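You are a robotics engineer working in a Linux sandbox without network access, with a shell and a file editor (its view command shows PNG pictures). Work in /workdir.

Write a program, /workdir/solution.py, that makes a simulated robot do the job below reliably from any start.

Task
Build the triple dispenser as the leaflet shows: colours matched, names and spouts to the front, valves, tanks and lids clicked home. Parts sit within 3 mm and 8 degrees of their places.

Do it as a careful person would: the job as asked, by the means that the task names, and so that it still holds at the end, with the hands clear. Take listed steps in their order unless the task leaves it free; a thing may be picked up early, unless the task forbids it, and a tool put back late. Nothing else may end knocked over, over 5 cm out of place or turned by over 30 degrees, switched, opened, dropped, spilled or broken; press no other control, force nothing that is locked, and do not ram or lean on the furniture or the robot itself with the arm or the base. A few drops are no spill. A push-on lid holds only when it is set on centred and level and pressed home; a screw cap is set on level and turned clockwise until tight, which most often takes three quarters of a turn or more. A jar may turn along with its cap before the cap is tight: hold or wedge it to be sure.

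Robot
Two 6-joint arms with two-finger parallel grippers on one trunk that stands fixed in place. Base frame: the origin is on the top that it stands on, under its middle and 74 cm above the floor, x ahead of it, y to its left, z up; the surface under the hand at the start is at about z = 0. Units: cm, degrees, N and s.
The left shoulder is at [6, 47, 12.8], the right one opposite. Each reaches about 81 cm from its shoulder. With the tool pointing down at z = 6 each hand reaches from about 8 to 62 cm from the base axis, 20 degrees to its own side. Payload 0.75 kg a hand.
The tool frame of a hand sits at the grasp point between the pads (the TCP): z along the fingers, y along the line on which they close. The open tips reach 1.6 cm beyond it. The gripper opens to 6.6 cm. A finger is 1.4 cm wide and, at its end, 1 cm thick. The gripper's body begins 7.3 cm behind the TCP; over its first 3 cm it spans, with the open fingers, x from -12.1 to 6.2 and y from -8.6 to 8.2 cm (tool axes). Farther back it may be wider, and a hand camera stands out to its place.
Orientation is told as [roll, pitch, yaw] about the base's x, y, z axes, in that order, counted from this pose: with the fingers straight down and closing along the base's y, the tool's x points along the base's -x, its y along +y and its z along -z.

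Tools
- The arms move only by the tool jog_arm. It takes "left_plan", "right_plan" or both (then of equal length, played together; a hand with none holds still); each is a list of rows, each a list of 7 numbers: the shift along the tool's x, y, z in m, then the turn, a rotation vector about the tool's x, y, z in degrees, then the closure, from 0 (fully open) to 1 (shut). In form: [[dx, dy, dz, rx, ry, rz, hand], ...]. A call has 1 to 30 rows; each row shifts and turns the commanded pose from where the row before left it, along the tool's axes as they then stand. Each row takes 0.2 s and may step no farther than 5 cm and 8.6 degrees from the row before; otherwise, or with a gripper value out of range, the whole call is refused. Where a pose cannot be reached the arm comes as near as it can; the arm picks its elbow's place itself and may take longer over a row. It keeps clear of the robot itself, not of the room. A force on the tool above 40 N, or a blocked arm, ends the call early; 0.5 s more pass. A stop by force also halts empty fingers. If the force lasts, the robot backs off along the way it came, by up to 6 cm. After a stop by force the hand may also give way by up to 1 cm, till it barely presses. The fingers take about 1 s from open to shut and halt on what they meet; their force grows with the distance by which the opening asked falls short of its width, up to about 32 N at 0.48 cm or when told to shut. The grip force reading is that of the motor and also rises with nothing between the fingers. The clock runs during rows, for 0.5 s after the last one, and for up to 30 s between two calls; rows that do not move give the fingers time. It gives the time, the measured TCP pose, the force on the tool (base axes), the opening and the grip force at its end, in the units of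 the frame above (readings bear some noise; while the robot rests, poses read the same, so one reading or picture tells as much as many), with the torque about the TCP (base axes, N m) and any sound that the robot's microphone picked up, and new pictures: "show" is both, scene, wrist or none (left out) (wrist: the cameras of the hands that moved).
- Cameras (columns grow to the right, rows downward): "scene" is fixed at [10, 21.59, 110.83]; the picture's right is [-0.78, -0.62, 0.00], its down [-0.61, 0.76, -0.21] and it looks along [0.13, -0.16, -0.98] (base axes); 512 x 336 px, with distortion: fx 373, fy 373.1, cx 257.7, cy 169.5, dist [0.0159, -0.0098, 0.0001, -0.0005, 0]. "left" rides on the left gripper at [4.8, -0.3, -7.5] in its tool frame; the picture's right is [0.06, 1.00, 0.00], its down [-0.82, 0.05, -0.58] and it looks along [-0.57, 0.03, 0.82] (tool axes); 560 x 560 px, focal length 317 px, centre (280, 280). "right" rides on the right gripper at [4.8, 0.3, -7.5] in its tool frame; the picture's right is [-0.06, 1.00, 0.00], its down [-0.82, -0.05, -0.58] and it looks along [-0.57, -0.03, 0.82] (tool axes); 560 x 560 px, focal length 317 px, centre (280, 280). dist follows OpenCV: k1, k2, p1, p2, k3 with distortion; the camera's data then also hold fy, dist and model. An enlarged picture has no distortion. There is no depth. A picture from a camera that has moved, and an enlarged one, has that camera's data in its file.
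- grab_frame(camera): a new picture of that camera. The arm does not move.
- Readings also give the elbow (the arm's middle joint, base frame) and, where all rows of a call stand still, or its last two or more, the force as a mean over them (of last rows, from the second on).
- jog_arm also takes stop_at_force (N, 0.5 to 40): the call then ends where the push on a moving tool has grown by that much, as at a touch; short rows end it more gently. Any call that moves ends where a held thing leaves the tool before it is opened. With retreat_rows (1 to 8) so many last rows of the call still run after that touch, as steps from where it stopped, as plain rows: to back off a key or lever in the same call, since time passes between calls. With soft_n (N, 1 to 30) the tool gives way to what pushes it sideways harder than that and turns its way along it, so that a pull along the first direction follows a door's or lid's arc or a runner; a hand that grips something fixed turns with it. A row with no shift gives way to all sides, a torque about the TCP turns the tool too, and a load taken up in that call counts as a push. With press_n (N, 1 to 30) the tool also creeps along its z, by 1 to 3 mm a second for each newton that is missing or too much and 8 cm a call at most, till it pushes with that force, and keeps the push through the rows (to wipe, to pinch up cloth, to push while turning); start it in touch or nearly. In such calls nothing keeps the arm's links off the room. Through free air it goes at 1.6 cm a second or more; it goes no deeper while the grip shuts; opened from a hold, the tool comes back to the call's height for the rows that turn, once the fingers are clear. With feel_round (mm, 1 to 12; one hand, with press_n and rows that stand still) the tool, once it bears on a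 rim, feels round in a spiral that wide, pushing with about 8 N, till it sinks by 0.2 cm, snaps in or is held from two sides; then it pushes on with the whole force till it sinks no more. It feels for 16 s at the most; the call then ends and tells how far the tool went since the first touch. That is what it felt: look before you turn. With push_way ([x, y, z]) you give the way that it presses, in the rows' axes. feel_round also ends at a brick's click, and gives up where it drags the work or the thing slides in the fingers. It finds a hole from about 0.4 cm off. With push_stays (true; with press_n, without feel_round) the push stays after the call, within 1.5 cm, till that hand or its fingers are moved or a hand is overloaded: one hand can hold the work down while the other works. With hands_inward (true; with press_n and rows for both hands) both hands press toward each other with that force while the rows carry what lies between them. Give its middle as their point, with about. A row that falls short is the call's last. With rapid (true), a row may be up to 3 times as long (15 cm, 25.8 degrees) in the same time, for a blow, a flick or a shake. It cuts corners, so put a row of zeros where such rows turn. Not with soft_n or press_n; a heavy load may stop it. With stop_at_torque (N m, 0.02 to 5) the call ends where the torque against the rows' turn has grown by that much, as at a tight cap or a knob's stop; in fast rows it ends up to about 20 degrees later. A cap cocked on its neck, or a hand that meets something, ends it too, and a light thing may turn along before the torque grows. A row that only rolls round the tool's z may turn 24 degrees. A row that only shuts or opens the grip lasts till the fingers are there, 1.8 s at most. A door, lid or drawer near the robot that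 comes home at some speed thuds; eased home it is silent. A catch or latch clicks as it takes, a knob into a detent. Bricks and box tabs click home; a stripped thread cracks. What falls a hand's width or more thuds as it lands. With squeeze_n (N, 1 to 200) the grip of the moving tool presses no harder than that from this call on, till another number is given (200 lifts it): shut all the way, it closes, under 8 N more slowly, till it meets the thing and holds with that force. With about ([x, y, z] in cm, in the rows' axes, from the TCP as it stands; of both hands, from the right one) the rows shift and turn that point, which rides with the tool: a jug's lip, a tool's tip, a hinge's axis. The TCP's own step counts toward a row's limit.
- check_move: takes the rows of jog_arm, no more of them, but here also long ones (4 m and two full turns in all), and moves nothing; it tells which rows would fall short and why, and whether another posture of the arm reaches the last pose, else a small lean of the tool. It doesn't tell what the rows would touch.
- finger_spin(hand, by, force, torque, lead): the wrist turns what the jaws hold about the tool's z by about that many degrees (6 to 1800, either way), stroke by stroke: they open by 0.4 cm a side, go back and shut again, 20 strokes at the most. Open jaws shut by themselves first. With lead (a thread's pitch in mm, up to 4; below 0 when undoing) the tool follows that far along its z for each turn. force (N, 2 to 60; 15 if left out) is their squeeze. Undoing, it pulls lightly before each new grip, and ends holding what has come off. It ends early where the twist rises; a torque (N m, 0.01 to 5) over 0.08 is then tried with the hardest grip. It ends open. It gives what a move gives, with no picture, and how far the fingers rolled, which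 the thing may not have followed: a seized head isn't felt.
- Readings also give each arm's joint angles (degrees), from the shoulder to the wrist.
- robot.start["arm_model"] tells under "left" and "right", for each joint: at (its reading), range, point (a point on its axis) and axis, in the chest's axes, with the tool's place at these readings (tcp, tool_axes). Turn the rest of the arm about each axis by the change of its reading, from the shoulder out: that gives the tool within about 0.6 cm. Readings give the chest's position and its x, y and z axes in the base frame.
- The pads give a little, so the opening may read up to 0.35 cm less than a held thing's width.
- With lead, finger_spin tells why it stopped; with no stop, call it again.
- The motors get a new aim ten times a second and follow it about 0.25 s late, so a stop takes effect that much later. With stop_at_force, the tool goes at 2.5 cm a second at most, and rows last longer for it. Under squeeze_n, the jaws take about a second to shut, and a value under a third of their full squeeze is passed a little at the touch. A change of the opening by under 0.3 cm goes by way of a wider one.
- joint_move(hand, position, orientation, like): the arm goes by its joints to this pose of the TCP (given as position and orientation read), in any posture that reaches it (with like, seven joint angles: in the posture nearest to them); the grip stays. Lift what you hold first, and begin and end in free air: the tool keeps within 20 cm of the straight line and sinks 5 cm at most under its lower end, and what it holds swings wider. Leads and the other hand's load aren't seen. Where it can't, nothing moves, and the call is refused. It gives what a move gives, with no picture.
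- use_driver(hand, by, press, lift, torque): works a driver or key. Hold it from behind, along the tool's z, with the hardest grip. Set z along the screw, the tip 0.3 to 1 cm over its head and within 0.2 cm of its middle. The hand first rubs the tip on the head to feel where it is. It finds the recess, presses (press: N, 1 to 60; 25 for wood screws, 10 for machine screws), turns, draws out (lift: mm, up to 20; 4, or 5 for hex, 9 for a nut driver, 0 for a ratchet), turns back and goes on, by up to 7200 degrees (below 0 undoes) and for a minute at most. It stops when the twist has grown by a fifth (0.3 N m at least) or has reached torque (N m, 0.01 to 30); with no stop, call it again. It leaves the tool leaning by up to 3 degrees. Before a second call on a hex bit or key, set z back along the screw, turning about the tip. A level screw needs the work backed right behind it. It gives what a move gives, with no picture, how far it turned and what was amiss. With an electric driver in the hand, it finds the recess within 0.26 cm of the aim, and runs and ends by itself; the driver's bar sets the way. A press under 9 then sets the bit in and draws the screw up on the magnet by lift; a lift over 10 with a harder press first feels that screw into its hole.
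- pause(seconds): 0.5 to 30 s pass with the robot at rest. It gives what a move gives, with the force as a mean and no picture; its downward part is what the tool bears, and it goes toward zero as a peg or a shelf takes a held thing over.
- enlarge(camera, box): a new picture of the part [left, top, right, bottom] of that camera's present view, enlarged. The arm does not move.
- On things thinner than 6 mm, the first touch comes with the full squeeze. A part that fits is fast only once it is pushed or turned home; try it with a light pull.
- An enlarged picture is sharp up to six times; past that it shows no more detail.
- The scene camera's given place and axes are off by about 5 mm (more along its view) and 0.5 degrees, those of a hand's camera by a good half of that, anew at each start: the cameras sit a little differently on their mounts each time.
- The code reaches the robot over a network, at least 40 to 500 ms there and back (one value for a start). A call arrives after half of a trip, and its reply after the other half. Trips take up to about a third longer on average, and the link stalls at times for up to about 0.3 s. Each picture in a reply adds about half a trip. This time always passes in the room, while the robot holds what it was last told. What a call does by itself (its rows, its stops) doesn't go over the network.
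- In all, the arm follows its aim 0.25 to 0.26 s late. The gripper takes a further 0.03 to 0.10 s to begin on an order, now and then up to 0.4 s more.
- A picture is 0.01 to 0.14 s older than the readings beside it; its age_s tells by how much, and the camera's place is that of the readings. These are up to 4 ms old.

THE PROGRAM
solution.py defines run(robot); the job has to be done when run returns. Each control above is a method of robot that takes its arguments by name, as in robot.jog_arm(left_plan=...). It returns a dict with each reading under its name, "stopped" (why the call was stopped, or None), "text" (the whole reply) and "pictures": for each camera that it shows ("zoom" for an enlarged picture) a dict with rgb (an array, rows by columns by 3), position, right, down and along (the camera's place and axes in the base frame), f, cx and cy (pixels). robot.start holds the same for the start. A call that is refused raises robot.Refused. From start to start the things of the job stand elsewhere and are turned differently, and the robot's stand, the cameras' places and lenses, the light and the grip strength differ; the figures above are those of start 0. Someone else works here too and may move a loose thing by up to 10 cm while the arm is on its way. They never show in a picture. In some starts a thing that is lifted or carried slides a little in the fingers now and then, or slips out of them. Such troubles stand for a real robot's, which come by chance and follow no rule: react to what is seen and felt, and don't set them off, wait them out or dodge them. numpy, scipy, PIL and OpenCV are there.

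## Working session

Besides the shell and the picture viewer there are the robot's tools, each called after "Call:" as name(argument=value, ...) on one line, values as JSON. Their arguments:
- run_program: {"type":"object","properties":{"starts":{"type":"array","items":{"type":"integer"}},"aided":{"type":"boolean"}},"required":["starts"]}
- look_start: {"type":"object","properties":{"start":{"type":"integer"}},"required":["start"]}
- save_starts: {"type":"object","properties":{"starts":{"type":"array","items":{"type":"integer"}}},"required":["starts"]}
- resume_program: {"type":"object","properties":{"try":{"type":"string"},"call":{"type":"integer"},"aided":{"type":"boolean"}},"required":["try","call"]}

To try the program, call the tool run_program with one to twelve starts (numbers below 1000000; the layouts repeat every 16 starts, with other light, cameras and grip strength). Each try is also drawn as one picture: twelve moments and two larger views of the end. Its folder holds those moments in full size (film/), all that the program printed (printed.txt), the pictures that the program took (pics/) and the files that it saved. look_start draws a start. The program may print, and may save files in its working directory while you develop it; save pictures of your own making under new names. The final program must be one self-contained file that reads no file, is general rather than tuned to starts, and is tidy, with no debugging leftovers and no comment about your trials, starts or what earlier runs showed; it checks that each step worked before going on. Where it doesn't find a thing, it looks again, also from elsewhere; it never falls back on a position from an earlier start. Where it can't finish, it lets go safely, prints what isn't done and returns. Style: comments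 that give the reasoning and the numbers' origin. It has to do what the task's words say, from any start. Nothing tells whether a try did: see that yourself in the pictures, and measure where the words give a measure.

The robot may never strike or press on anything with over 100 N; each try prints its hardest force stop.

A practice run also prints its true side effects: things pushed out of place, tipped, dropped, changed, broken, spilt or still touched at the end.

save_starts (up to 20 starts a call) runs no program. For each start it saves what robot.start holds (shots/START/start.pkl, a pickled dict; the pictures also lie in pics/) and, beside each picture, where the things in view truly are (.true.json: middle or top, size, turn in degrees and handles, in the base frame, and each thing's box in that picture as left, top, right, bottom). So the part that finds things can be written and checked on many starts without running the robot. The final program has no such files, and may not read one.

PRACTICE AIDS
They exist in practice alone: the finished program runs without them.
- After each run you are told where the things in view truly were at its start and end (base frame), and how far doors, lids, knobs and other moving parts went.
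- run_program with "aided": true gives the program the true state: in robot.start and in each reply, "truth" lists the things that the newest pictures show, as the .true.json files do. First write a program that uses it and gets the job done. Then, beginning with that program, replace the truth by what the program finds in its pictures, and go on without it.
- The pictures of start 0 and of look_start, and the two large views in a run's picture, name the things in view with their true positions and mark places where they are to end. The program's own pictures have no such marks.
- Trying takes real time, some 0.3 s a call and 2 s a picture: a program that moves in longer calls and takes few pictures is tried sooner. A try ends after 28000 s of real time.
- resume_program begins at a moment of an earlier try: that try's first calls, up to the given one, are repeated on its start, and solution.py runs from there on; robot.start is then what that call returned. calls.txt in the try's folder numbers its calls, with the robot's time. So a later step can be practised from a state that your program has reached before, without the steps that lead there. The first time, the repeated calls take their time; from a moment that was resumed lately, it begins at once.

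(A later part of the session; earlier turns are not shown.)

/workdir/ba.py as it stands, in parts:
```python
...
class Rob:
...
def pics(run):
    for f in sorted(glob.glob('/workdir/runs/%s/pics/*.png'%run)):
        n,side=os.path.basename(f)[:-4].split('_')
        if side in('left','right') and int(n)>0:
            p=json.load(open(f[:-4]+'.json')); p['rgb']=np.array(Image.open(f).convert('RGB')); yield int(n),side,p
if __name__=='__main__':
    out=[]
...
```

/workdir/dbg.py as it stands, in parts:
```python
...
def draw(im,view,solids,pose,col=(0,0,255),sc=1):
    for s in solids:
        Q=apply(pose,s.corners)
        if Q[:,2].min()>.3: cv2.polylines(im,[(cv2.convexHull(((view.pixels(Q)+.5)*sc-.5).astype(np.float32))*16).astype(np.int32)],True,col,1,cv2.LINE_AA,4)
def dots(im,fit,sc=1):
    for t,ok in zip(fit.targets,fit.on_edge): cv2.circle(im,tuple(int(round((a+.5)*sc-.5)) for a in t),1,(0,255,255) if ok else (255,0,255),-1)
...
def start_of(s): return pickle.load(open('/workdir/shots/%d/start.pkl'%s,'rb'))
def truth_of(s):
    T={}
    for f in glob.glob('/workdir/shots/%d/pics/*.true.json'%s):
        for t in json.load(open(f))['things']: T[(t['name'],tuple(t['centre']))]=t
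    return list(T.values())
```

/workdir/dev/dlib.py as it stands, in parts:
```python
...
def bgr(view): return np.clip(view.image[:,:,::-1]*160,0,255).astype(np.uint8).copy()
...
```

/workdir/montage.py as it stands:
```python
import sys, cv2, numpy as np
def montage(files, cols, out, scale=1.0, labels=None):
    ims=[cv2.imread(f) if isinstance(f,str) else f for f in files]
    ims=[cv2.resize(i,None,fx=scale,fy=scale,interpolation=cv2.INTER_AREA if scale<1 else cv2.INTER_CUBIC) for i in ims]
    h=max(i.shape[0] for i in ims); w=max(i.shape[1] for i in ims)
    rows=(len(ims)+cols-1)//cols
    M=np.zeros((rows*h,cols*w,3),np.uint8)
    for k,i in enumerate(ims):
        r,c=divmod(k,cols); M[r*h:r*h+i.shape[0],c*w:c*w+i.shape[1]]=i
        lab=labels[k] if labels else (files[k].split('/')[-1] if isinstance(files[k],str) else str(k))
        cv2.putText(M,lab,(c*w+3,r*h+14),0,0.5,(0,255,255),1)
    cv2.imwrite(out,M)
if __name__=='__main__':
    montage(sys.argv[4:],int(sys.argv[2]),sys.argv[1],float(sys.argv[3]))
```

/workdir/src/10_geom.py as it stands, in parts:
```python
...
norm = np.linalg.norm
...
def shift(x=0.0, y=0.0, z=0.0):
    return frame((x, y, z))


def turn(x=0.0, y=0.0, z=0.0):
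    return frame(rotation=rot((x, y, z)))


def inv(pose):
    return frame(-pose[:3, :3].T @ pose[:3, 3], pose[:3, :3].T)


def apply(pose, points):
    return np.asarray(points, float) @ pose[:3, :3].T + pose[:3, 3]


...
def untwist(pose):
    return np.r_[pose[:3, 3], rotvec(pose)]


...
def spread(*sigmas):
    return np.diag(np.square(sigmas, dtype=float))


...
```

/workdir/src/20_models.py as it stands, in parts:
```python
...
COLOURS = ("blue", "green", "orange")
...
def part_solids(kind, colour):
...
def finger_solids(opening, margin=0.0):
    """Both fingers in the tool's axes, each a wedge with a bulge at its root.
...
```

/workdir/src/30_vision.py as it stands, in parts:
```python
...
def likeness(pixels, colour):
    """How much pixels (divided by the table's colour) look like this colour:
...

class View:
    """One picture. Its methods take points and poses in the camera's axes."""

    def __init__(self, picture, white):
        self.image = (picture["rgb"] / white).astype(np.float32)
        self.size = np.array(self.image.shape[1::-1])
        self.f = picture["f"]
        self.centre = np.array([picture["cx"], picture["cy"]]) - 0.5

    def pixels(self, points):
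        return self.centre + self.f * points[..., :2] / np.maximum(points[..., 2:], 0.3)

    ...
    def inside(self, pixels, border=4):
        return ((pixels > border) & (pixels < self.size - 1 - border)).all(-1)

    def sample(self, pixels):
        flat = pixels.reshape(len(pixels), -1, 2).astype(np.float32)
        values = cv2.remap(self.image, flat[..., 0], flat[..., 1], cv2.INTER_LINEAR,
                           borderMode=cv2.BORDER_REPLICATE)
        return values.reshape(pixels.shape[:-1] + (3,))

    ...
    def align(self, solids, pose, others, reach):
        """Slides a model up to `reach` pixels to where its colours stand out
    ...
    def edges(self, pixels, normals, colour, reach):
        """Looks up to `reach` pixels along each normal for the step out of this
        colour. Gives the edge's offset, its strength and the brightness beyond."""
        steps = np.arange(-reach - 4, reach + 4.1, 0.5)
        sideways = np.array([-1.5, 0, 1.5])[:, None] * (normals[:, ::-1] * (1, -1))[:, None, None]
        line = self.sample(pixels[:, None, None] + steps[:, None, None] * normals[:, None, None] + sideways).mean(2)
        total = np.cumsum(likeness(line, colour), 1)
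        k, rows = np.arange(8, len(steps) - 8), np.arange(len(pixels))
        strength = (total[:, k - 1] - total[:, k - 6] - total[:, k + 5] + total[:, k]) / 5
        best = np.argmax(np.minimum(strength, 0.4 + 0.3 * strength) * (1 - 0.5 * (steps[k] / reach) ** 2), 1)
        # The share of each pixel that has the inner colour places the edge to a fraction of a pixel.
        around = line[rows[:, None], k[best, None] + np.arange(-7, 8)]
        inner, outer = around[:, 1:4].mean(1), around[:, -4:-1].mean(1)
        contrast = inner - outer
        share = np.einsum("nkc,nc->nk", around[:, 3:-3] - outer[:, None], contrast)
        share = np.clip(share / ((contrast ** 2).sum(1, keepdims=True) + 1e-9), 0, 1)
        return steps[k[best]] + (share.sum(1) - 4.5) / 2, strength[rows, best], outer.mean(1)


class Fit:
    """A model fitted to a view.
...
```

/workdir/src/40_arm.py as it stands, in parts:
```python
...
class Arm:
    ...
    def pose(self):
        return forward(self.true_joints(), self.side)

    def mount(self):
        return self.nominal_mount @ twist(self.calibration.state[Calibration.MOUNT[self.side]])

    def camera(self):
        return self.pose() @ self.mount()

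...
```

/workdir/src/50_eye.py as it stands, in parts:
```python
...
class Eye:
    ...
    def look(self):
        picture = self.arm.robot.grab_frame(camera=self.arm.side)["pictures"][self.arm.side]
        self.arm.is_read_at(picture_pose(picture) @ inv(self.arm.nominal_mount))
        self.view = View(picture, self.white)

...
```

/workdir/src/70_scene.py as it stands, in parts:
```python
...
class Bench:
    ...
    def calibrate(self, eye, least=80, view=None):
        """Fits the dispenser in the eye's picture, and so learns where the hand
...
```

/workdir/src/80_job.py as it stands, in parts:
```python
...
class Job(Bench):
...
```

View /workdir/start0/pics/000_scene.png

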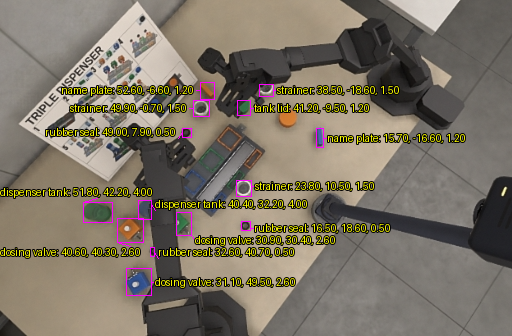

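```bash
cd /workdir; ls runs | tail -30; cat runs/014_start12/printed.txt | head -40; grep -v "fit " runs/014_start12/detail.txt | head -150
```

```text
003_start9
004_start9
005_start25
005_start9
006_start0
006_start1
006_start10
006_start11
006_start2
006_start3
006_start4
006_start5
006_start6
006_start7
006_start8
006_start9
007_start12
008_start12
009_start12
010_start12
010_start3
011_start0
011_start12
012_start12
013_start12
014_start12
014_start3
014_start5
014_start9
015_start3
base [36.53  9.86 -0.06 -0.47] n 18 extra [('blue plate', 3), ('orange plate', 4), ('seal', 3), ('blue plate', 7), ('strainer', 13), ('orange plate', 4)]
orange cpu 13.691806282000002
the orange plate is not where it was
plate [] [([27.3, 1.5, 1.8], -90.0, 0, [0.6, 3.0])]
valve ['snap'] [([35.2, 1.5, 5.4], -90.0, 0, [2.8, 8.0])]
seal [] [([36.5, 1.6, 6.9], -177.0, 0, [6.4, 7.3])]
tank ['pop', 'snap'] []
strainer ['snap'] [([36.5, 1.5, 14.2], -172.0, 0, [12.7, 15.7])]
lid ['snap'] []
blue [('left', 2.6), ('left', 4.2), ('left', 0.0), ('left', 0.0), ('left', 0.0), (None, inf)]
green [('right', 5.4), ('left', 1.9), ('left', 0.0), ('left', 0.0), ('left', 0.0), ('left', 1.7)]
orange [('right', 2.5), ('left', 1.9), ('left', 0.4), ('left', 0.7), ('left', 1.3), ('right', 1.5)]
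== orange plate right [ 0.  0. 90.] 89.52791742341067
== orange plate right [ 0.  0. 90.] 89.47981806071266
picked w 1.28 [-0.18  0.   -0.18  0.1  -0.1  -0.41]
q [ 66.32  40.64  65.55   0.    73.81 -23.16]
at t135 [ 0.1  -0.14  2.06] [-0.12  0.09  0.22] F [-0.   0.3  1.6] w 1.28 
seen t135 [ 0.08 -0.17  2.06] [-0.01 -0.03  0.76] F [-0.   0.3  1.6] w 1.28 
ready t138 [-0.09  0.11  1.39] [ 0.2  -0.07 -0.16] F [0.6 0.6 1.9] w 1.28 
ready t139 [-0.13 -0.05  1.25] [-0.2   0.13 -0.15] F [-1.1 -2.6  0.6] w 1.28 
ready t140 [-0.03 -0.17  0.86] [-0.68  0.23  0.25] F [-2.6 -6.  -0. ] w 1.28 
ready t142 [0.1  0.06 0.87] [-0.09 -0.08 -0.17] F [-0.  -0.7  1.2] w 1.28 
ENTER t143 [0.12 0.16 0.55] [0.53 0.13 0.3 ] F [0.7 1.7 3.7] w 1.28 
down t144 [0.12 0.15 0.53] [0.43 0.12 0.11] F [-0.9 -1.7  8.4] w 1.28 
   3 t145 [ 0.01 -0.03  0.37] [-0.07  0.12  0.21] F [-0.5 -0.8  2.1] w 1.28 
eased t146 [ 0.01 -0.03  0.35] [-0.17  0.12  0.21] F [1.1 3.4 1.8] w 1.28 
seen t146 [-0.05 -0.04  0.38] [-0.13  0.02  0.19] F [1.1 3.4 1.8] w 1.28 
opened t149 [-0.04 -0.04  0.35] [-0.32  0.1   0.31] F [-1.4 -2.6  2.1] w 2.62 
placed [-0.34 -0.21  0.38 -1.07  3.49 -0.11]
== orange valve left [0. 0. 0.] -0.5246705009035079
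picked w 4.55 [-0.03 -0.01 -0.04 -0.12 -0.27 -0.04]
q [-56.26  44.1   54.64   0.    81.26 -55.73]
at t174 [ 0.05 -0.11  1.84] [ 0.29  0.21 -0.02] F [ 1.2 -1.   1.6] w 4.55 
seen t174 [ 0.04 -0.13  1.82] [ 0.21 -0.46  0.03] F [ 1.2 -1.   1.6] w 4.55 
ready t177 [-0.05 -0.07  1.27] [ 0.36 -0.27  0.02] F [ 1.  -1.4  1.5] w 4.55 
ready t178 [-0.14 -0.07  1.  ] [-0.05  0.31  0.03] F [ 0.6 -1.9  1.8] w 4.55 
ready t180 [-0.04  0.06  0.8 ] [ 0.23  0.29 -0.36] F [-3.1  4.3 -0.4] w 4.55 
ready t181 [0.2  0.02 0.71] [ 0.14 -0.21 -0.04] F [ 1.5 -2.6  1.6] w 4.55 
ENTER t182 [0.1  0.03 0.04] [-0.06 -0.02  0.4 ] F [ 3.7 -5.   2.5] w 4.55 
   3 t183 [ 0.16  0.02 -0.07] [-0.16 -0.13  0.41] F [ 5.6 -5.9  4.9] w 4.55 snap
eased t184 [ 0.18  0.   -0.07] [-0.26 -0.03  0.41] F [-2.4  5.1 -0.5] w 4.55 
seen t184 [ 0.05 -0.   -0.09] [-0.22  0.76  0.47] F [-2.4  5.1 -0.5] w 4.55 
opened t188 [ 0.07 -0.02 -0.12] [-0.36  0.97  0.38] F [ 0.4 -0.7 -0.1] w 5.84 
placed [-0.09 -0.01 -0.19 -0.05  2.19  0.26]
== seal left [  0.   0. -60.] -59.992335083803255
picked w 2.5 [ 0.03  0.   -0.09  0.04 -0.11  0.07]
q [-56.26  43.08  51.57   0.    85.36   3.74]
at t212 [-0.11  0.09  2.53] [0.35 0.31 0.1 ] F [ 5.3 -8.9  0.4] w 2.5 
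seen t212 [-0.19  0.13  2.55] [0.55 0.56 0.04] F [ 5.3 -8.9  0.4] w 2.5 
ready t214 [0.13 0.06 2.21] [ 0.27 -0.11 -0.17] F [  6.5 -10.4   1.3] w 2.5 
ready t216 [ 0.05 -0.05  2.24] [-0.05  0.06  0.24] F [ 6.2 -8.8  0.8] w 2.5 
ready t217 [ 0.02 -0.05  2.13] [-0.06  0.05 -0.05] F [ 2.2 -4.4 -0.7] w 2.5 
ready t218 [0.03 0.13 1.65] [ 0.29  0.03 -0.13] F [  6.9 -10.2   0.6] w 2.5 
ENTER t219 [ 0.05 -0.06  1.42] [-0.24 -0.04  0.41] F [ 2.6 -2.3  4.7] w 2.5 
JAM t219 [-0.02 -0.03  1.39] [-0.16  0.11  0.38] F [ 2.6 -2.3  4.7] w 2.5 
at t224 [0.06 0.03 3.16] [ 0.1  -0.09 -0.1 ] F [ 5.5 -8.2  1.4] w 2.5 
seen t224 [-0.01  0.07  3.16] [ 0.17 -0.03 -0.17] F [ 5.5 -8.2  1.4] w 2.5 
ready t226 [-0.07  0.07  1.91] [ 0.06  0.17 -0.14] F [  6.7 -10.1   1. ] w 2.5 
ready t227 [-0.06  0.07  1.95] [0.11 0.09 0.16] F [ 2.2 -3.7 -1.5] w 2.5 
ready t228 [ 0.01 -0.03  2.17] [-0.24 -0.12 -0.14] F [ 0.2 -0.6 -2.1] w 2.5 
ENTER t230 [ 0.24 -0.14  1.4 ] [-0.18 -0.43  0.1 ] F [ 0.1 -0.5  2. ] w 2.5 
down t231 [ 0.21 -0.11  1.05] [-0.15 -0.3  -0.18] F [ 2.1 -2.6  8.6] w 2.5 
down t232 [ 0.18 -0.13  0.71] [-0.15 -0.29  0.15] F [ 1.  -1.2  2.4] w 2.5 
down t233 [ 0.16 -0.1   0.35] [-0.21 -0.22 -0.13] F [ 1.1 -1.   2.6] w 2.5 
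down t234 [ 0.16 -0.08  0.23] [-0.21 -0.22 -0.12] F [ 1.3 -1.7  2.6] w 2.5 
   3 t236 [ 0.13 -0.05 -0.08] [-0.12 -0.16  0.2 ] F [ 6.2 -8.3  6.4] w 2.5 
eased t237 [ 0.14 -0.06 -0.08] [-0.12 -0.16  0.2 ] F [-1.4  3.3  1.2] w 2.5 
seen t237 [ 0.06 -0.01 -0.07] [ 0.   -0.09  0.15] F [-1.4  3.3  1.2] w 2.5 
opened t240 [ 0.67  0.31 -0.05] [ 0.07 -0.3   0.77] F [ 3.  -0.3  6.5] w 3.72 
placed [-0.24 -0.91  0.32 -3.25  0.6  -0.76]
== orange tank left [ -2.09  -7.82 -29.95] -60.085843688910465
picked w 4.68 [-0.16 -0.04 -0.13 -0.29 -0.29  0.21]
q [-56.09  34.64  57.1   -0.56  80.29   4.06]
at t262 [-0.14  0.03  2.8 ] [ 0.03  0.3  -0.28] F [ 6.  -9.3  1.7] w 4.68 
seen t262 [-0.25 -0.06  2.8 ] [-0.73  0.59 -0.14] F [ 6.  -9.3  1.7] w 4.68 
ready t266 [ 0.19 -0.03  2.41] [-0.   -0.46  0.3 ] F [ 0.4 -0.6  1.8] w 4.68 
ready t267 [-0.09 -0.05  1.96] [ 0.03  0.25 -0.06] F [ 0.8 -1.5  2.2] w 4.68 
ready t268 [-0.08  0.    1.8 ] [ 0.25  0.26 -0.05] F [-0.9  1.3  1.1] w 4.68 
ready t269 [-0.06  0.02  1.56] [ 0.33  0.31 -0.05] F [ 0.6 -1.5  1.5] w 4.68 
ENTER t270 [ 0.02 -0.09  1.43] [ 0.07  0.16 -0.03] F [ 0.4 -1.5  1.9] w 4.68 
JAM t270 [-0.06 -0.09  1.45] [-0.18  0.08 -0.04] F [ 0.4 -1.5  1.9] w 4.68 
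at t275 [-0.01  0.    2.73] [ 0.05  0.16 -0.01] F [ 1.5 -2.4  1.8] w 4.68 
seen t275 [-0.06  0.03  2.73] [ 0.06  0.   -0.03] F [ 1.5 -2.4  1.8] w 4.68 
ready t278 [ 0.01 -0.03  2.26] [0.04 0.03 0.02] F [ 2.  -2.5  2.2] w 4.68 
ENTER t279 [-0.17  0.    1.03] [ 0.14  0.44 -0.04] F [ 1.8 -3.3  1.8] w 4.68 
down t280 [-0.11 -0.07  0.71] [-0.12  0.29 -0.01] F [ 1.9 -3.9 10.8] w 4.68 pop
down t281 [-0.06 -0.14  0.68] [-0.47  0.09  0.02] F [ 2.1 -4.5 13.3] w 4.68 
   3 t283 [-0.13 -0.06  0.72] [-0.3   0.18 -0.09] F [ 0.3 -1.9  7. ] w 4.68 snap
eased t284 [-0.16  0.04  0.74] [-0.13  0.28 -0.1 ] F [ 3.2 -4.9  6.4] w 4.66 
seen t284 [-0.25  0.08  0.72] [ 0.08  0.53 -0.08] F [ 3.2 -4.9  6.4] w 4.66 
opened t288 [-0.21  0.07  0.75] [-0.04  0.59 -0.01] F [ 1.8 -3.2  1.8] w 6.05 
placed [  0.94  -0.88   0.33  -1.26  -4.11 -29.75]
== strainer left [ -2.09  -7.82 -29.95] -60.179376215264085
picked w 4.56 [-0.03 -0.01 -0.09 -0.1  -0.02  0.43]
q [-56.09  34.52  51.63  -0.57  85.87   4.09]
at t315 [-0.02  0.03  2.98] [0.32 0.33 0.08] F [ 6.7 -9.6  3.2] w 4.56 
seen t315 [-0.11  0.08  2.95] [ 0.66  0.5  -0.18] F [ 6.7 -9.6  3.2] w 4.56 
ready t318 [-0.02 -0.    2.58] [ 0.23  0.16 -0.18] F [  6.4 -10.    3.8] w 4.56 
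ENTER t319 [ 0.02 -0.07  2.56] [-0.71 -0.38  0.28] F [ 6.  -8.3  8.4] w 4.56 
JAM t319 [-0.04 -0.04  2.56] [-0.67 -0.37  0.06] F [ 6.  -8.3  8.4] w 4.56 
at t323 [-0.01  0.04  3.01] [ 0.62  0.28 -0.01] F [ 0.8 -0.4  1.7] w 4.56 
seen t323 [-0.06  0.05  2.98] [ 0.59  0.22 -0.25] F [ 0.8 -0.4  1.7] w 4.56 
ready t326 [ 0.05 -0.28  2.51] [-0.15  0.09 -0.14] F [ 4.1 -6.  13.2] w 4.56 
ready t327 [0.04 0.17 2.45] [0.71 0.04 0.21] F [ 1.7 -3.  10. ] w 4.59 
ready t328 [ 0.1  -0.02  2.4 ] [ 0.12  0.03 -0.01] F [ 4.4 -5.4 15.5] w 4.59 
ready t329 [ 0.16 -0.05  2.26] [-0.14 -0.12  0.02] F [ 5.6 -5.8 15.8] w 4.59 
ENTER t330 [0.15 0.03 2.15] [-0.57 -0.37  0.06] F [ 6.3 -6.3 20.3] w 4.6 pop
JAM t330 [0.09 0.05 2.14] [-0.53 -0.3   0.06] F [ 6.3 -6.3 20.3] w 4.6 pop
at t334 [ 0.09 -0.04  3.58] [-0.12 -0.11 -0.2 ] F [-5.   8.  -3.3] w 4.61 
seen t334 [-0.01  0.03  3.67] [-0.11 -0.19 -0.22] F [-5.   8.  -3.3] w 4.61 
ready t337 [ 0.01 -0.03  2.22] [0.24 0.28 0.23] F [ 0.8 -0.8  2.2] w 4.61 
ready t338 [-0.01  0.    2.06] [ 0.54  0.34 -0.16] F [ 1.  -1.6  2.5] w 4.61 
ready t340 [0.08 0.04 1.95] [ 0.73  0.23 -0.04] F [-3.5  4.8 -1.5] w 4.61 
ENTER t341 [ 0.13 -0.08  1.34] [0.39 0.4  0.17] F [ 1.5 -2.3  3.1] w 4.61 
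down t342 [ 0.12 -0.08  0.78] [ 0.49  0.22 -0.16] F [ 2.9 -5.  11.8] w 4.59 snap
down t343 [ 0.05 -0.13  0.72] [0.04 0.2  0.13] F [ 2.7 -4.5 15.2] w 4.58 
eased t344 [ 0.02 -0.22  0.74] [-0.23  0.27  0.11] F [ 1.6 -3.4 10.6] w 4.58 
seen t344 [-0.06 -0.23  0.68] [-0.1   0.29  0.03] F [ 1.6 -3.4 10.6] w 4.58 
opened t349 [-0.03 -0.21  0.68] [-0.12  0.37  0.04] F [ 2.3 -3.6  2. ] w 6.01 
placed [  0.05  -0.09   0.07  -0.18   0.37 -30.04]
== orange lid right [  8.38 -14.51  59.59] 59.7082445258063
picked w 5.32 [-0.12  0.   -0.08  0.02 -0.19  0.03]
q [57.62 33.06 55.88  0.6  75.07 -2.16]
at t377 [-0.08 -0.06  3.38] [ 0.1  -0.19 -0.14] F [5.4 8.6 2.8] w 5.32 
seen t377 [-0.16 -0.11  3.42] [-0.13  0.06 -0.44] F [5.4 8.6 2.8] w 5.32 
ready t380 [-0.09  0.02  1.99] [-0.12  0.41 -0.  ] F [0.6 2.4 2.6] w 5.32 
ready t381 [ 0.13 -0.05  1.92] [-0.3   0.07 -0.03] F [0.9 1.7 2.1] w 5.32 
ready t382 [-0.02 -0.1   1.73] [-0.42  0.47  0.06] F [0.3 1.  1.2] w 5.32 
ready t383 [ 0.07 -0.03  1.69] [-0.38  0.34  0.03] F [ 0.3 -0.   1.1] w 5.32 
ENTER t384 [0.06 0.04 1.48] [-0.29  0.29  0.02] F [1.6 2.7 2.2] w 5.32 
down t386 [0.01 0.05 0.71] [-0.47  0.38 -0.02] F [2.3 3.2 2.1] w 5.32 
down t387 [0.04 0.02 0.19] [-0.74  0.09  0.03] F [1.6 2.2 1.9] w 5.32 
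   3 t388 [-0.05  0.04  0.12] [-0.74  0.31 -0.  ] F [1.4 1.4 2.8] w 5.32 
   6 t389 [-0.05 -0.05 -0.14] [-0.91  0.4  -0.01] F [2.9 3.2 6. ] w 5.32 snap
eased t390 [-0.02 -0.06 -0.14] [-0.86  0.49 -0.08] F [-0.  -0.3  3. ] w 5.32 
seen t390 [-0.07 -0.08 -0.07] [-0.05 -0.05  0.18] F [-0.  -0.3  3. ] w 5.32 
opened t394 [-0.12  0.   -0.1 ] [-0.19 -0.08  0.28] F [-0.7 -0.9  1.2] w 6.6 
placed [-0.04 -0.07 -0.01 -1.07  0.33  0.27]
```

```bash
cd /workdir; ls runs/014_start9 | head -20; ls runs/014_start9/pics | wc -l; ls runs/014_start9/pics | tail -30 | tr '\n' ' '; python3 - <<'E'
from dbg import *
for t in truth_of(9): print(t)
E
cat runs/014_start9/printed.txt
```

```text
calls.txt
detail.txt
film
film.png
o001.jpg
o002.jpg
o003.jpg
o004.jpg
o005.jpg
o006.jpg
o007.jpg
o008.jpg
o009.jpg
o010.jpg
o011.jpg
o012.jpg
o013.jpg
o014.jpg
o015.jpg
o016.jpg
110
105_zoom.json 105_zoom.png 110_left.json 110_left.png 111_left.json 111_left.png 113_left.json 113_left.png 116_left.json 116_left.png 126_left.json 126_left.png 127_zoom.json 127_zoom.png 129_left.json 129_left.png 131_left.json 131_left.png 141_left.json 141_left.png 143_zoom.json 143_zoom.png 145_left.json 145_left.png 147_left.json 147_left.png 157_left.json 157_left.png 158_zoom.json 158_zoom.png {'name': 'name plate', 'centre': [12.8, -19.1, 1.2], 'size': [5.4, 1.4, 2.4], 'yaw': 150.0, 'tilt': 0, 'foot_top_z': [0.0, 2.4]}
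{'name': 'rubber seal', 'centre': [25.1, 43.2, 0.5], 'size': [2.6, 2.6, 0.9], 'yaw': -89.0, 'tilt': 0, 'foot_top_z': [0.0, 0.9]}
{'name': 'strainer', 'centre': [23.0, -6.3, 1.5], 'size': [4.7, 4.7, 3.0], 'yaw': 94.0, 'tilt': 0, 'foot_top_z': [0.0, 3.0]}
{'name': 'name plate', 'centre': [14.9, 11.2, 1.2], 'size': [5.4, 1.4, 2.4], 'yaw': 158.0, 'tilt': 0, 'foot_top_z': [0.0, 2.4]}
{'name': 'rubber seal', 'centre': [37.8, 20.8, 0.5], 'size': [2.6, 2.6, 0.9], 'yaw': -171.0, 'tilt': 0, 'foot_top_z': [0.0, 0.9], 'box': [28, 103, 67, 138]}
{'name': 'strainer', 'centre': [25.0, -24.3, 1.5], 'size': [4.7, 4.7, 3.0], 'yaw': 62.0, 'tilt': 0, 'foot_top_z': [0.0, 3.0]}
{'name': 'name plate', 'centre': [51.0, -26.4, 1.2], 'size': [5.4, 1.4, 2.4], 'yaw': 9.0, 'tilt': 0, 'foot_top_z': [0.0, 2.4]}
{'name': 'rubber seal', 'centre': [53.1, 44.7, 0.5], 'size': [2.6, 2.6, 0.9], 'yaw': -74.0, 'tilt': 0, 'foot_top_z': [0.0, 0.9], 'box': [296, 257, 319, 279]}
{'name': 'strainer', 'centre': [42.0, 10.0, 1.5], 'size': [4.7, 4.7, 3.0], 'yaw': -102.0, 'tilt': 0, 'foot_top_z': [0.0, 3.0]}
{'name': 'dosing valve', 'centre': [28.5, 54.3, 2.6], 'size': [4.6, 7.2, 5.2], 'yaw': 157.0, 'tilt': 0, 'foot_top_z': [0.0, 5.2], 'box': [405, 0, 502, 37]}
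{'name': 'dispenser tank', 'centre': [52.1, 38.6, 4.0], 'size': [4.8, 4.8, 8.0], 'yaw': -4.0, 'tilt': 0, 'foot_top_z': [0.0, 8.0], 'box': [230, 241, 280, 320]}
{'name': 'tank lid', 'centre': [41.5, -30.6, 1.2], 'size': [5.4, 5.4, 2.4], 'yaw': -176.0, 'tilt': 0, 'foot_top_z': [0.0, 2.4]}
{'name': 'dosing valve', 'centre': [17.6, 36.0, 2.6], 'size': [4.6, 7.2, 5.2], 'yaw': -80.0, 'tilt': 0, 'foot_top_z': [0.0, 5.2]}
{'name': 'dispenser tank', 'centre': [40.4, 49.9, 4.0], 'size': [4.8, 4.8, 8.0], 'yaw': -109.0, 'tilt': 0, 'foot_top_z': [0.0, 8.0], 'box': [346, 132, 430, 215]}
{'name': 'tank lid', 'centre': [41.0, -4.8, 1.2], 'size': [5.4, 5.4, 2.4], 'yaw': -107.0, 'tilt': 0, 'foot_top_z': [0.0, 2.4]}
{'name': 'dosing valve', 'centre': [28.2, 36.2, 2.6], 'size': [4.6, 7.2, 5.2], 'yaw': -57.0, 'tilt': 0, 'foot_top_z': [0.0, 5.2], 'box': [189, 0, 272, 52]}
base [31.69 15.13 -0.1   0.3 ] n 18 extra [('blue lid', 6), ('blue plate', 7), ('green plate', 12), ('blue valve', 5), ('seal', 5)]
green cpu 11.639349943999996
plate [] [([22.0, 15.0, 1.9], -90.0, 56, [0.6, 3.1])]
the fingers did not close on the green valve
the fingers did not close on the green valve
the fingers did not close on the green valve
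Traceback (most recent call last):
  File "solution.py", line 1437, in run
    b.insert(move.side,local); arm.grip(6.6)
    ~~~~~~~~^^^^^^^^^^^^^^^^^
  File "solution.py", line 1334, in insert
    seat = SEATS[part.kind]
                 ^^^^^^^^^
AttributeError: 'NoneType' object has no attribute 'kind'
```

```bash
cd /workdir; cat > hv.py <<'E'
# harness: collect (view, expected pose, others) for table parts in recorded runs
from ba import *
KIND={'name plate':'plate','rubber seal':'seal','strainer':'strainer','dosing valve':'valve','dispenser tank':'tank','tank lid':'lid'}
def true_things(st):
    out=[]
    for t in truth_of(st):
        k=KIND.get(t['name'])
        if not k: continue
        P=shift(*t['centre'][:2])@turn(z=t['yaw']+90)
        if k=='valve': P=P@shift(x=1.3)
        if all(norm(P[:2,3]-o[1][:2,3])>1 for o in out): out.append((k,P))
    return out
if __name__=='__main__':
    cases=[]
    for run,st,base in (('014_start9',9,(31.5,15)),('014_start12',12,(36.5,10)),('014_start3',3,None),('014_start5',5,None)):
        txt=open('runs/%s/printed.txt'%run).read(); base=[float(x) for x in txt.split('[')[1].split(']')[0].split()]
        r=Rob(start_of(st)); b=Job(r); b.columns=dict(zip(COLOURS,(8.5,0,-8.5))); b.calibration.state[:4]=base
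        T=true_things(st); cols={}
        for n,side,p in pics(run):
            r.pic=p; e=b.eyes[side]; e.look()
            if n<85: b.calibrate(e,100)
            cam=e.arm.camera()
            for i,(k,P) in enumerate(T):
                c=apply(inv(cam)@P,(0,0,1)); px=e.view.pixels(c)
                if c[2]<3 or norm(c)>24 or not e.view.inside(px,30): continue
                col={'seal':'black','strainer':'white'}.get(k)
                if not col:
                    top=e.view.pixels(apply(inv(cam)@P,np.array([(x,y,{'plate':2.4,'valve':3.6,'tank':6,'lid':2.4}[k]) for x in(-.3,.3) for y in (-1.6,1.6)])))
                    s=e.view.sample(top[:,None])[:,0]; L={c_:np.median(likeness(s,c_)) for c_ in COLOURS}; col=max(L,key=L.get)
                    if L[col]<.3: continue
                cases.append((run,n,side,k,col,p,e.white,cam,P,[(kk,PP) for j,(kk,PP) in enumerate(T) if j!=i],inv(e.arm.mount())))
        print(run,len(cases))
    pickle.dump(cases,open('hv.pkl','wb'))
E
python3 hv.py
cat > hv2.py <<'E'
from ba import *
cases=pickle.load(open('hv.pkl','rb'))
def test(show=None):
    R={}; ims=[]
    for run,n,side,k,col,p,white,cam,P,oth,fing in cases:
        v=View(p,white); so=part_solids(k,col); op={'plate':4.2,'seal':4.8}.get(k,6.6)
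        others=[(s,inv(cam)@PP) for kk,PP in oth for s in part_solids(kk,'grey')]+[(s,fing) for o in (op,6.6) for s in finger_solids(o,.12)]
        p0=inv(cam)@P; p1,con=v.align(so,p0,others,16)
        if con<.06: continue
        f=Fit(v,so,p1,spread(.5,.5,.5,.3,.3,4),others,reaches=(10,8,5,3,3))
        if f.seen<30 or f.support<.3: continue
        d=untwist(inv(P)@cam@f.pose); R.setdefault(k,[]).append((d[2],f.support,norm(p0[:3,3])))
        if show==k:
            im=bgr(v); draw(im,v,so,f.pose); dots(im,f); c=v.pixels(apply(f.pose,(0,0,1.5))).astype(int); h=int(v.f*4.2/f.pose[2,3])+6
            im=cv2.copyMakeBorder(im,300,300,300,300,0)[c[1]+300-h:c[1]+300+h,c[0]+300-h:c[0]+300+h]; im=cv2.resize(im,(260,260)); cv2.putText(im,'%s %d z%.2f s%.2f'%(run[9:],n,d[2],f.support),(3,14),0,.5,(0,0,0),1); ims.append(im)
    for k,a in R.items():
        a=np.array(a); print('%-9s n%3d z %.2f +- %.2f  worst %.2f  support %.2f min %.2f'%(k,len(a),np.median(a[:,0]),a[:,0].std(),a[np.abs(a[:,0]).argmax(),0],a[:,1].mean(),a[:,1].min()))
    if ims:
        ims=ims[:24]; ims+=[ims[0]*0]*(-len(ims)%6); cv2.imwrite('v/a.png',np.vstack([np.hstack(ims[i:i+6]) for i in range(0,len(ims),6)]))
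if __name__=='__main__': test(sys.argv[1] if len(sys.argv)>1 else None)
E
python3 hv2.py plate
```

```text
014_start9 27
014_start12 70
014_start3 116Traceback (most recent call last):
  File "/workdir/hv.py", line 16, in <module>
    txt=open('runs/%s/printed.txt'%run).read(); base=[float(x) for x in txt.split('[')[1].split(']')[0].split()]
                                                      ~~~~~^^^
ValueError: could not convert string to float: '::-1'
Traceback (most recent call last):
  File "/workdir/hv2.py", line 2, in <module>
    cases=pickle.load(open('hv.pkl','rb'))
                      ~~~~^^^^^^^^^^^^^^^
FileNotFoundError: [Errno 2] No such file or directory: 'hv.pkl'
```

```bash
cd /workdir; cat runs/014_start5/printed.txt | head -20; sed -i "s/txt.split('\[')\[1\].split/txt.split('base [')[1].split/" hv.py; python3 hv.py; python3 hv2.py plate
```

```text
solution.py:834: RuntimeWarning: Mean of empty slice.
  target = np.argwhere(blob).mean(0)[::-1]
numpy/_core/_methods.py:136: RuntimeWarning: invalid value encountered in divide
  ret = um.true_divide(
solution.py:851: RuntimeWarning: invalid value encountered in scalar divide
  trials.append(((shape & blob).sum() / (shape | blob).sum(), part))
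base [36.22 10.12 -0.08  0.71] n 18 extra [('orange plate', 4), ('seal', 1), ('green plate', 3), ('strainer', 3)]
green cpu 10.278487982999998
plate [] [([27.2, 10.0, 1.8], -90.0, 0, [0.6, 3.0])]
valve ['snap'] [([35.2, 10.0, 5.4], -90.0, 0, [2.8, 8.0])]
seal [] [([36.5, 10.0, 6.9], 135.0, 0, [6.4, 7.3])]
tank ['pop', 'snap', 'snap'] [([36.5, 10.0, 10.4], -159.0, 0, [6.4, 14.4])]
strainer ['pop'] [([36.5, 10.0, 14.1], -104.0, 0, [12.6, 15.6])]
lid ['snap', 'pop', 'snap'] [([36.5, 10.1, 14.8], -61.0, 0, [13.6, 16.0])]
014_start9 27
014_start12 70
014_start3 116
014_start5 153
plate     n 15 z -0.35 +- 0.34  worst -0.74  support 0.94 min 0.32
valve     n 25 z -0.30 +- 0.13  worst -0.42  support 0.94 min 0.85
lid       n 14 z -0.12 +- 0.10  worst -0.23  support 0.74 min 0.36
seal      n  8 z -0.17 +- 0.15  worst -0.21  support 1.00 min 1.00
strainer  n 16 z -0.15 +- 0.10  worst -0.33  support 0.94 min 0.63
tank      n  6 z 0.02 +- 0.25  worst -0.49  support 0.81 min 0.69
```

View /workdir/v/a.png

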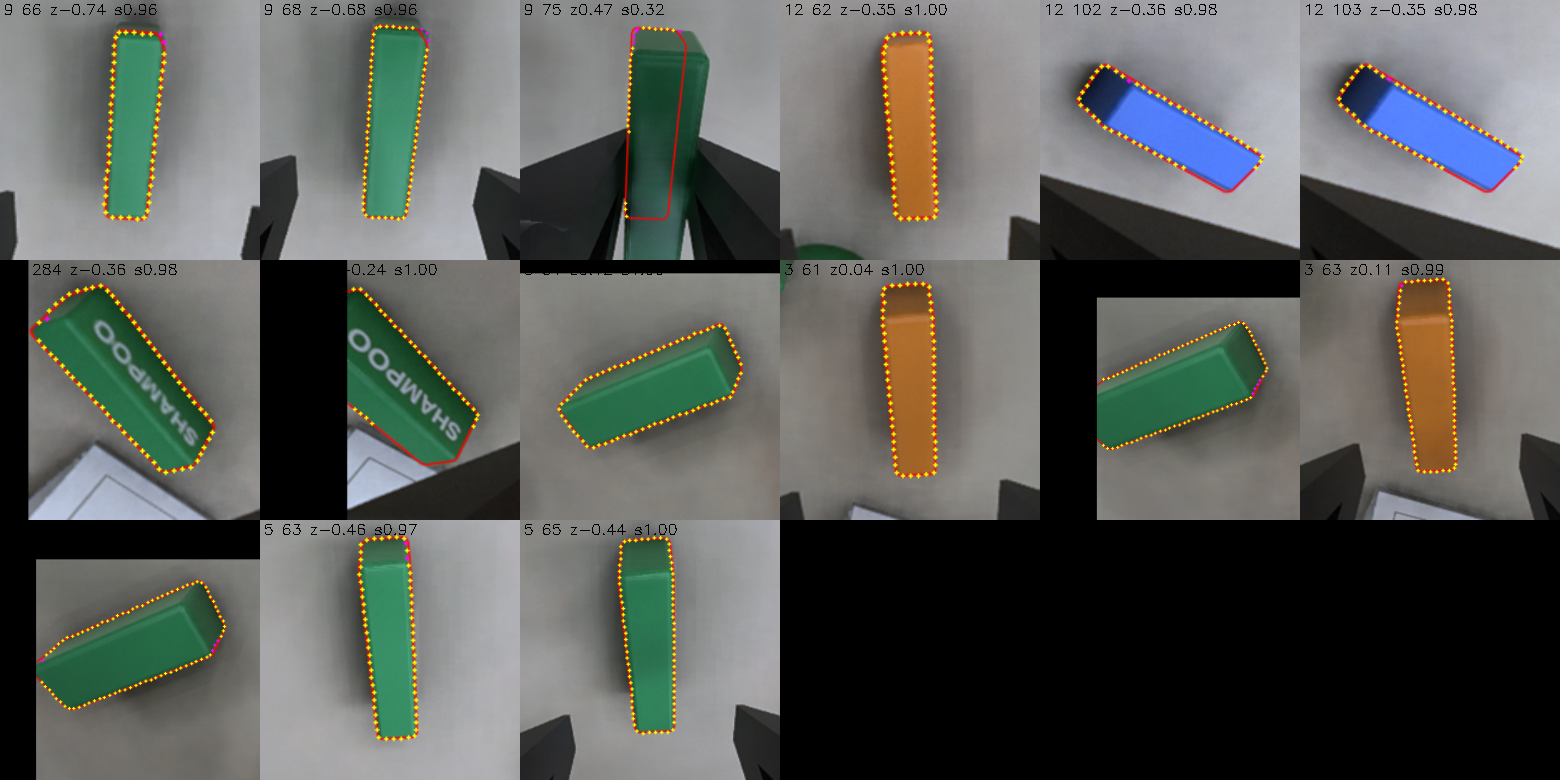

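```bash
cd /workdir; python3 - <<'E'
import re
s=open('src/30_vision.py').read()
s=s.replace("""        total = np.cumsum(likeness(line, colour), 1)
""","""        # A face seen at a glancing angle mirrors the room and keeps only a quarter
        # of its colour. Levelling off the scale makes its outer edge the strongest.
        like = likeness(line, colour)
        total = np.cumsum(0.55 * np.tanh(like / SAT) if colour in COLOURS else like, 1)
""")
s=s.replace("class View:","SAT=0.3\nclass View:")
open('src/30_vision.py','w').write(s)
E
cat > t.py <<'E'
import hv2,dbg
for sat in (1.0,.5,.3,.2):
    dbg.SAT=sat; print(sat); hv2.test('plate' if sat==.3 else None)
E
python3 t.py
```

```text
1.0
plate     n 15 z -0.28 +- 0.35  worst -0.68  support 0.94 min 0.33
valve     n 25 z -0.28 +- 0.13  worst -0.41  support 0.94 min 0.84
lid       n 14 z -0.11 +- 0.11  worst -0.23  support 0.72 min 0.34
seal      n  8 z -0.17 +- 0.15  worst -0.21  support 1.00 min 1.00
strainer  n 16 z -0.15 +- 0.10  worst -0.33  support 0.94 min 0.63
tank      n  6 z 0.05 +- 0.26  worst -0.47  support 0.75 min 0.56
0.5
plate     n 15 z -0.17 +- 0.24  worst -0.43  support 0.94 min 0.30
valve     n 25 z -0.27 +- 0.13  worst -0.41  support 0.95 min 0.85
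lid       n 14 z -0.12 +- 0.10  worst -0.21  support 0.74 min 0.36
seal      n  8 z -0.17 +- 0.15  worst -0.21  support 1.00 min 1.00
strainer  n 16 z -0.15 +- 0.10  worst -0.33  support 0.94 min 0.63
tank      n  6 z 0.02 +- 0.25  worst -0.49  support 0.81 min 0.69
0.3
plate     n 15 z -0.12 +- 0.26  worst 0.45  support 0.94 min 0.32
valve     n 25 z -0.26 +- 0.12  worst -0.40  support 0.95 min 0.84
lid       n 14 z -0.13 +- 0.11  worst -0.21  support 0.75 min 0.36
seal      n  8 z -0.17 +- 0.15  worst -0.21  support 1.00 min 1.00
strainer  n 16 z -0.15 +- 0.10  worst -0.33  support 0.94 min 0.63
tank      n  6 z 0.02 +- 0.25  worst -0.50  support 0.84 min 0.74
0.2
plate     n 15 z -0.08 +- 0.28  worst 0.62  support 0.92 min 0.35
valve     n 25 z -0.24 +- 0.12  worst -0.40  support 0.95 min 0.84
lid       n 14 z -0.13 +- 0.11  worst -0.21  support 0.75 min 0.36
seal      n  8 z -0.17 +- 0.15  worst -0.21  support 1.00 min 1.00
strainer  n 16 z -0.15 +- 0.10  worst -0.33  support 0.94 min 0.63
tank      n  6 z 0.03 +- 0.25  worst -0.50  support 0.85 min 0.75
```

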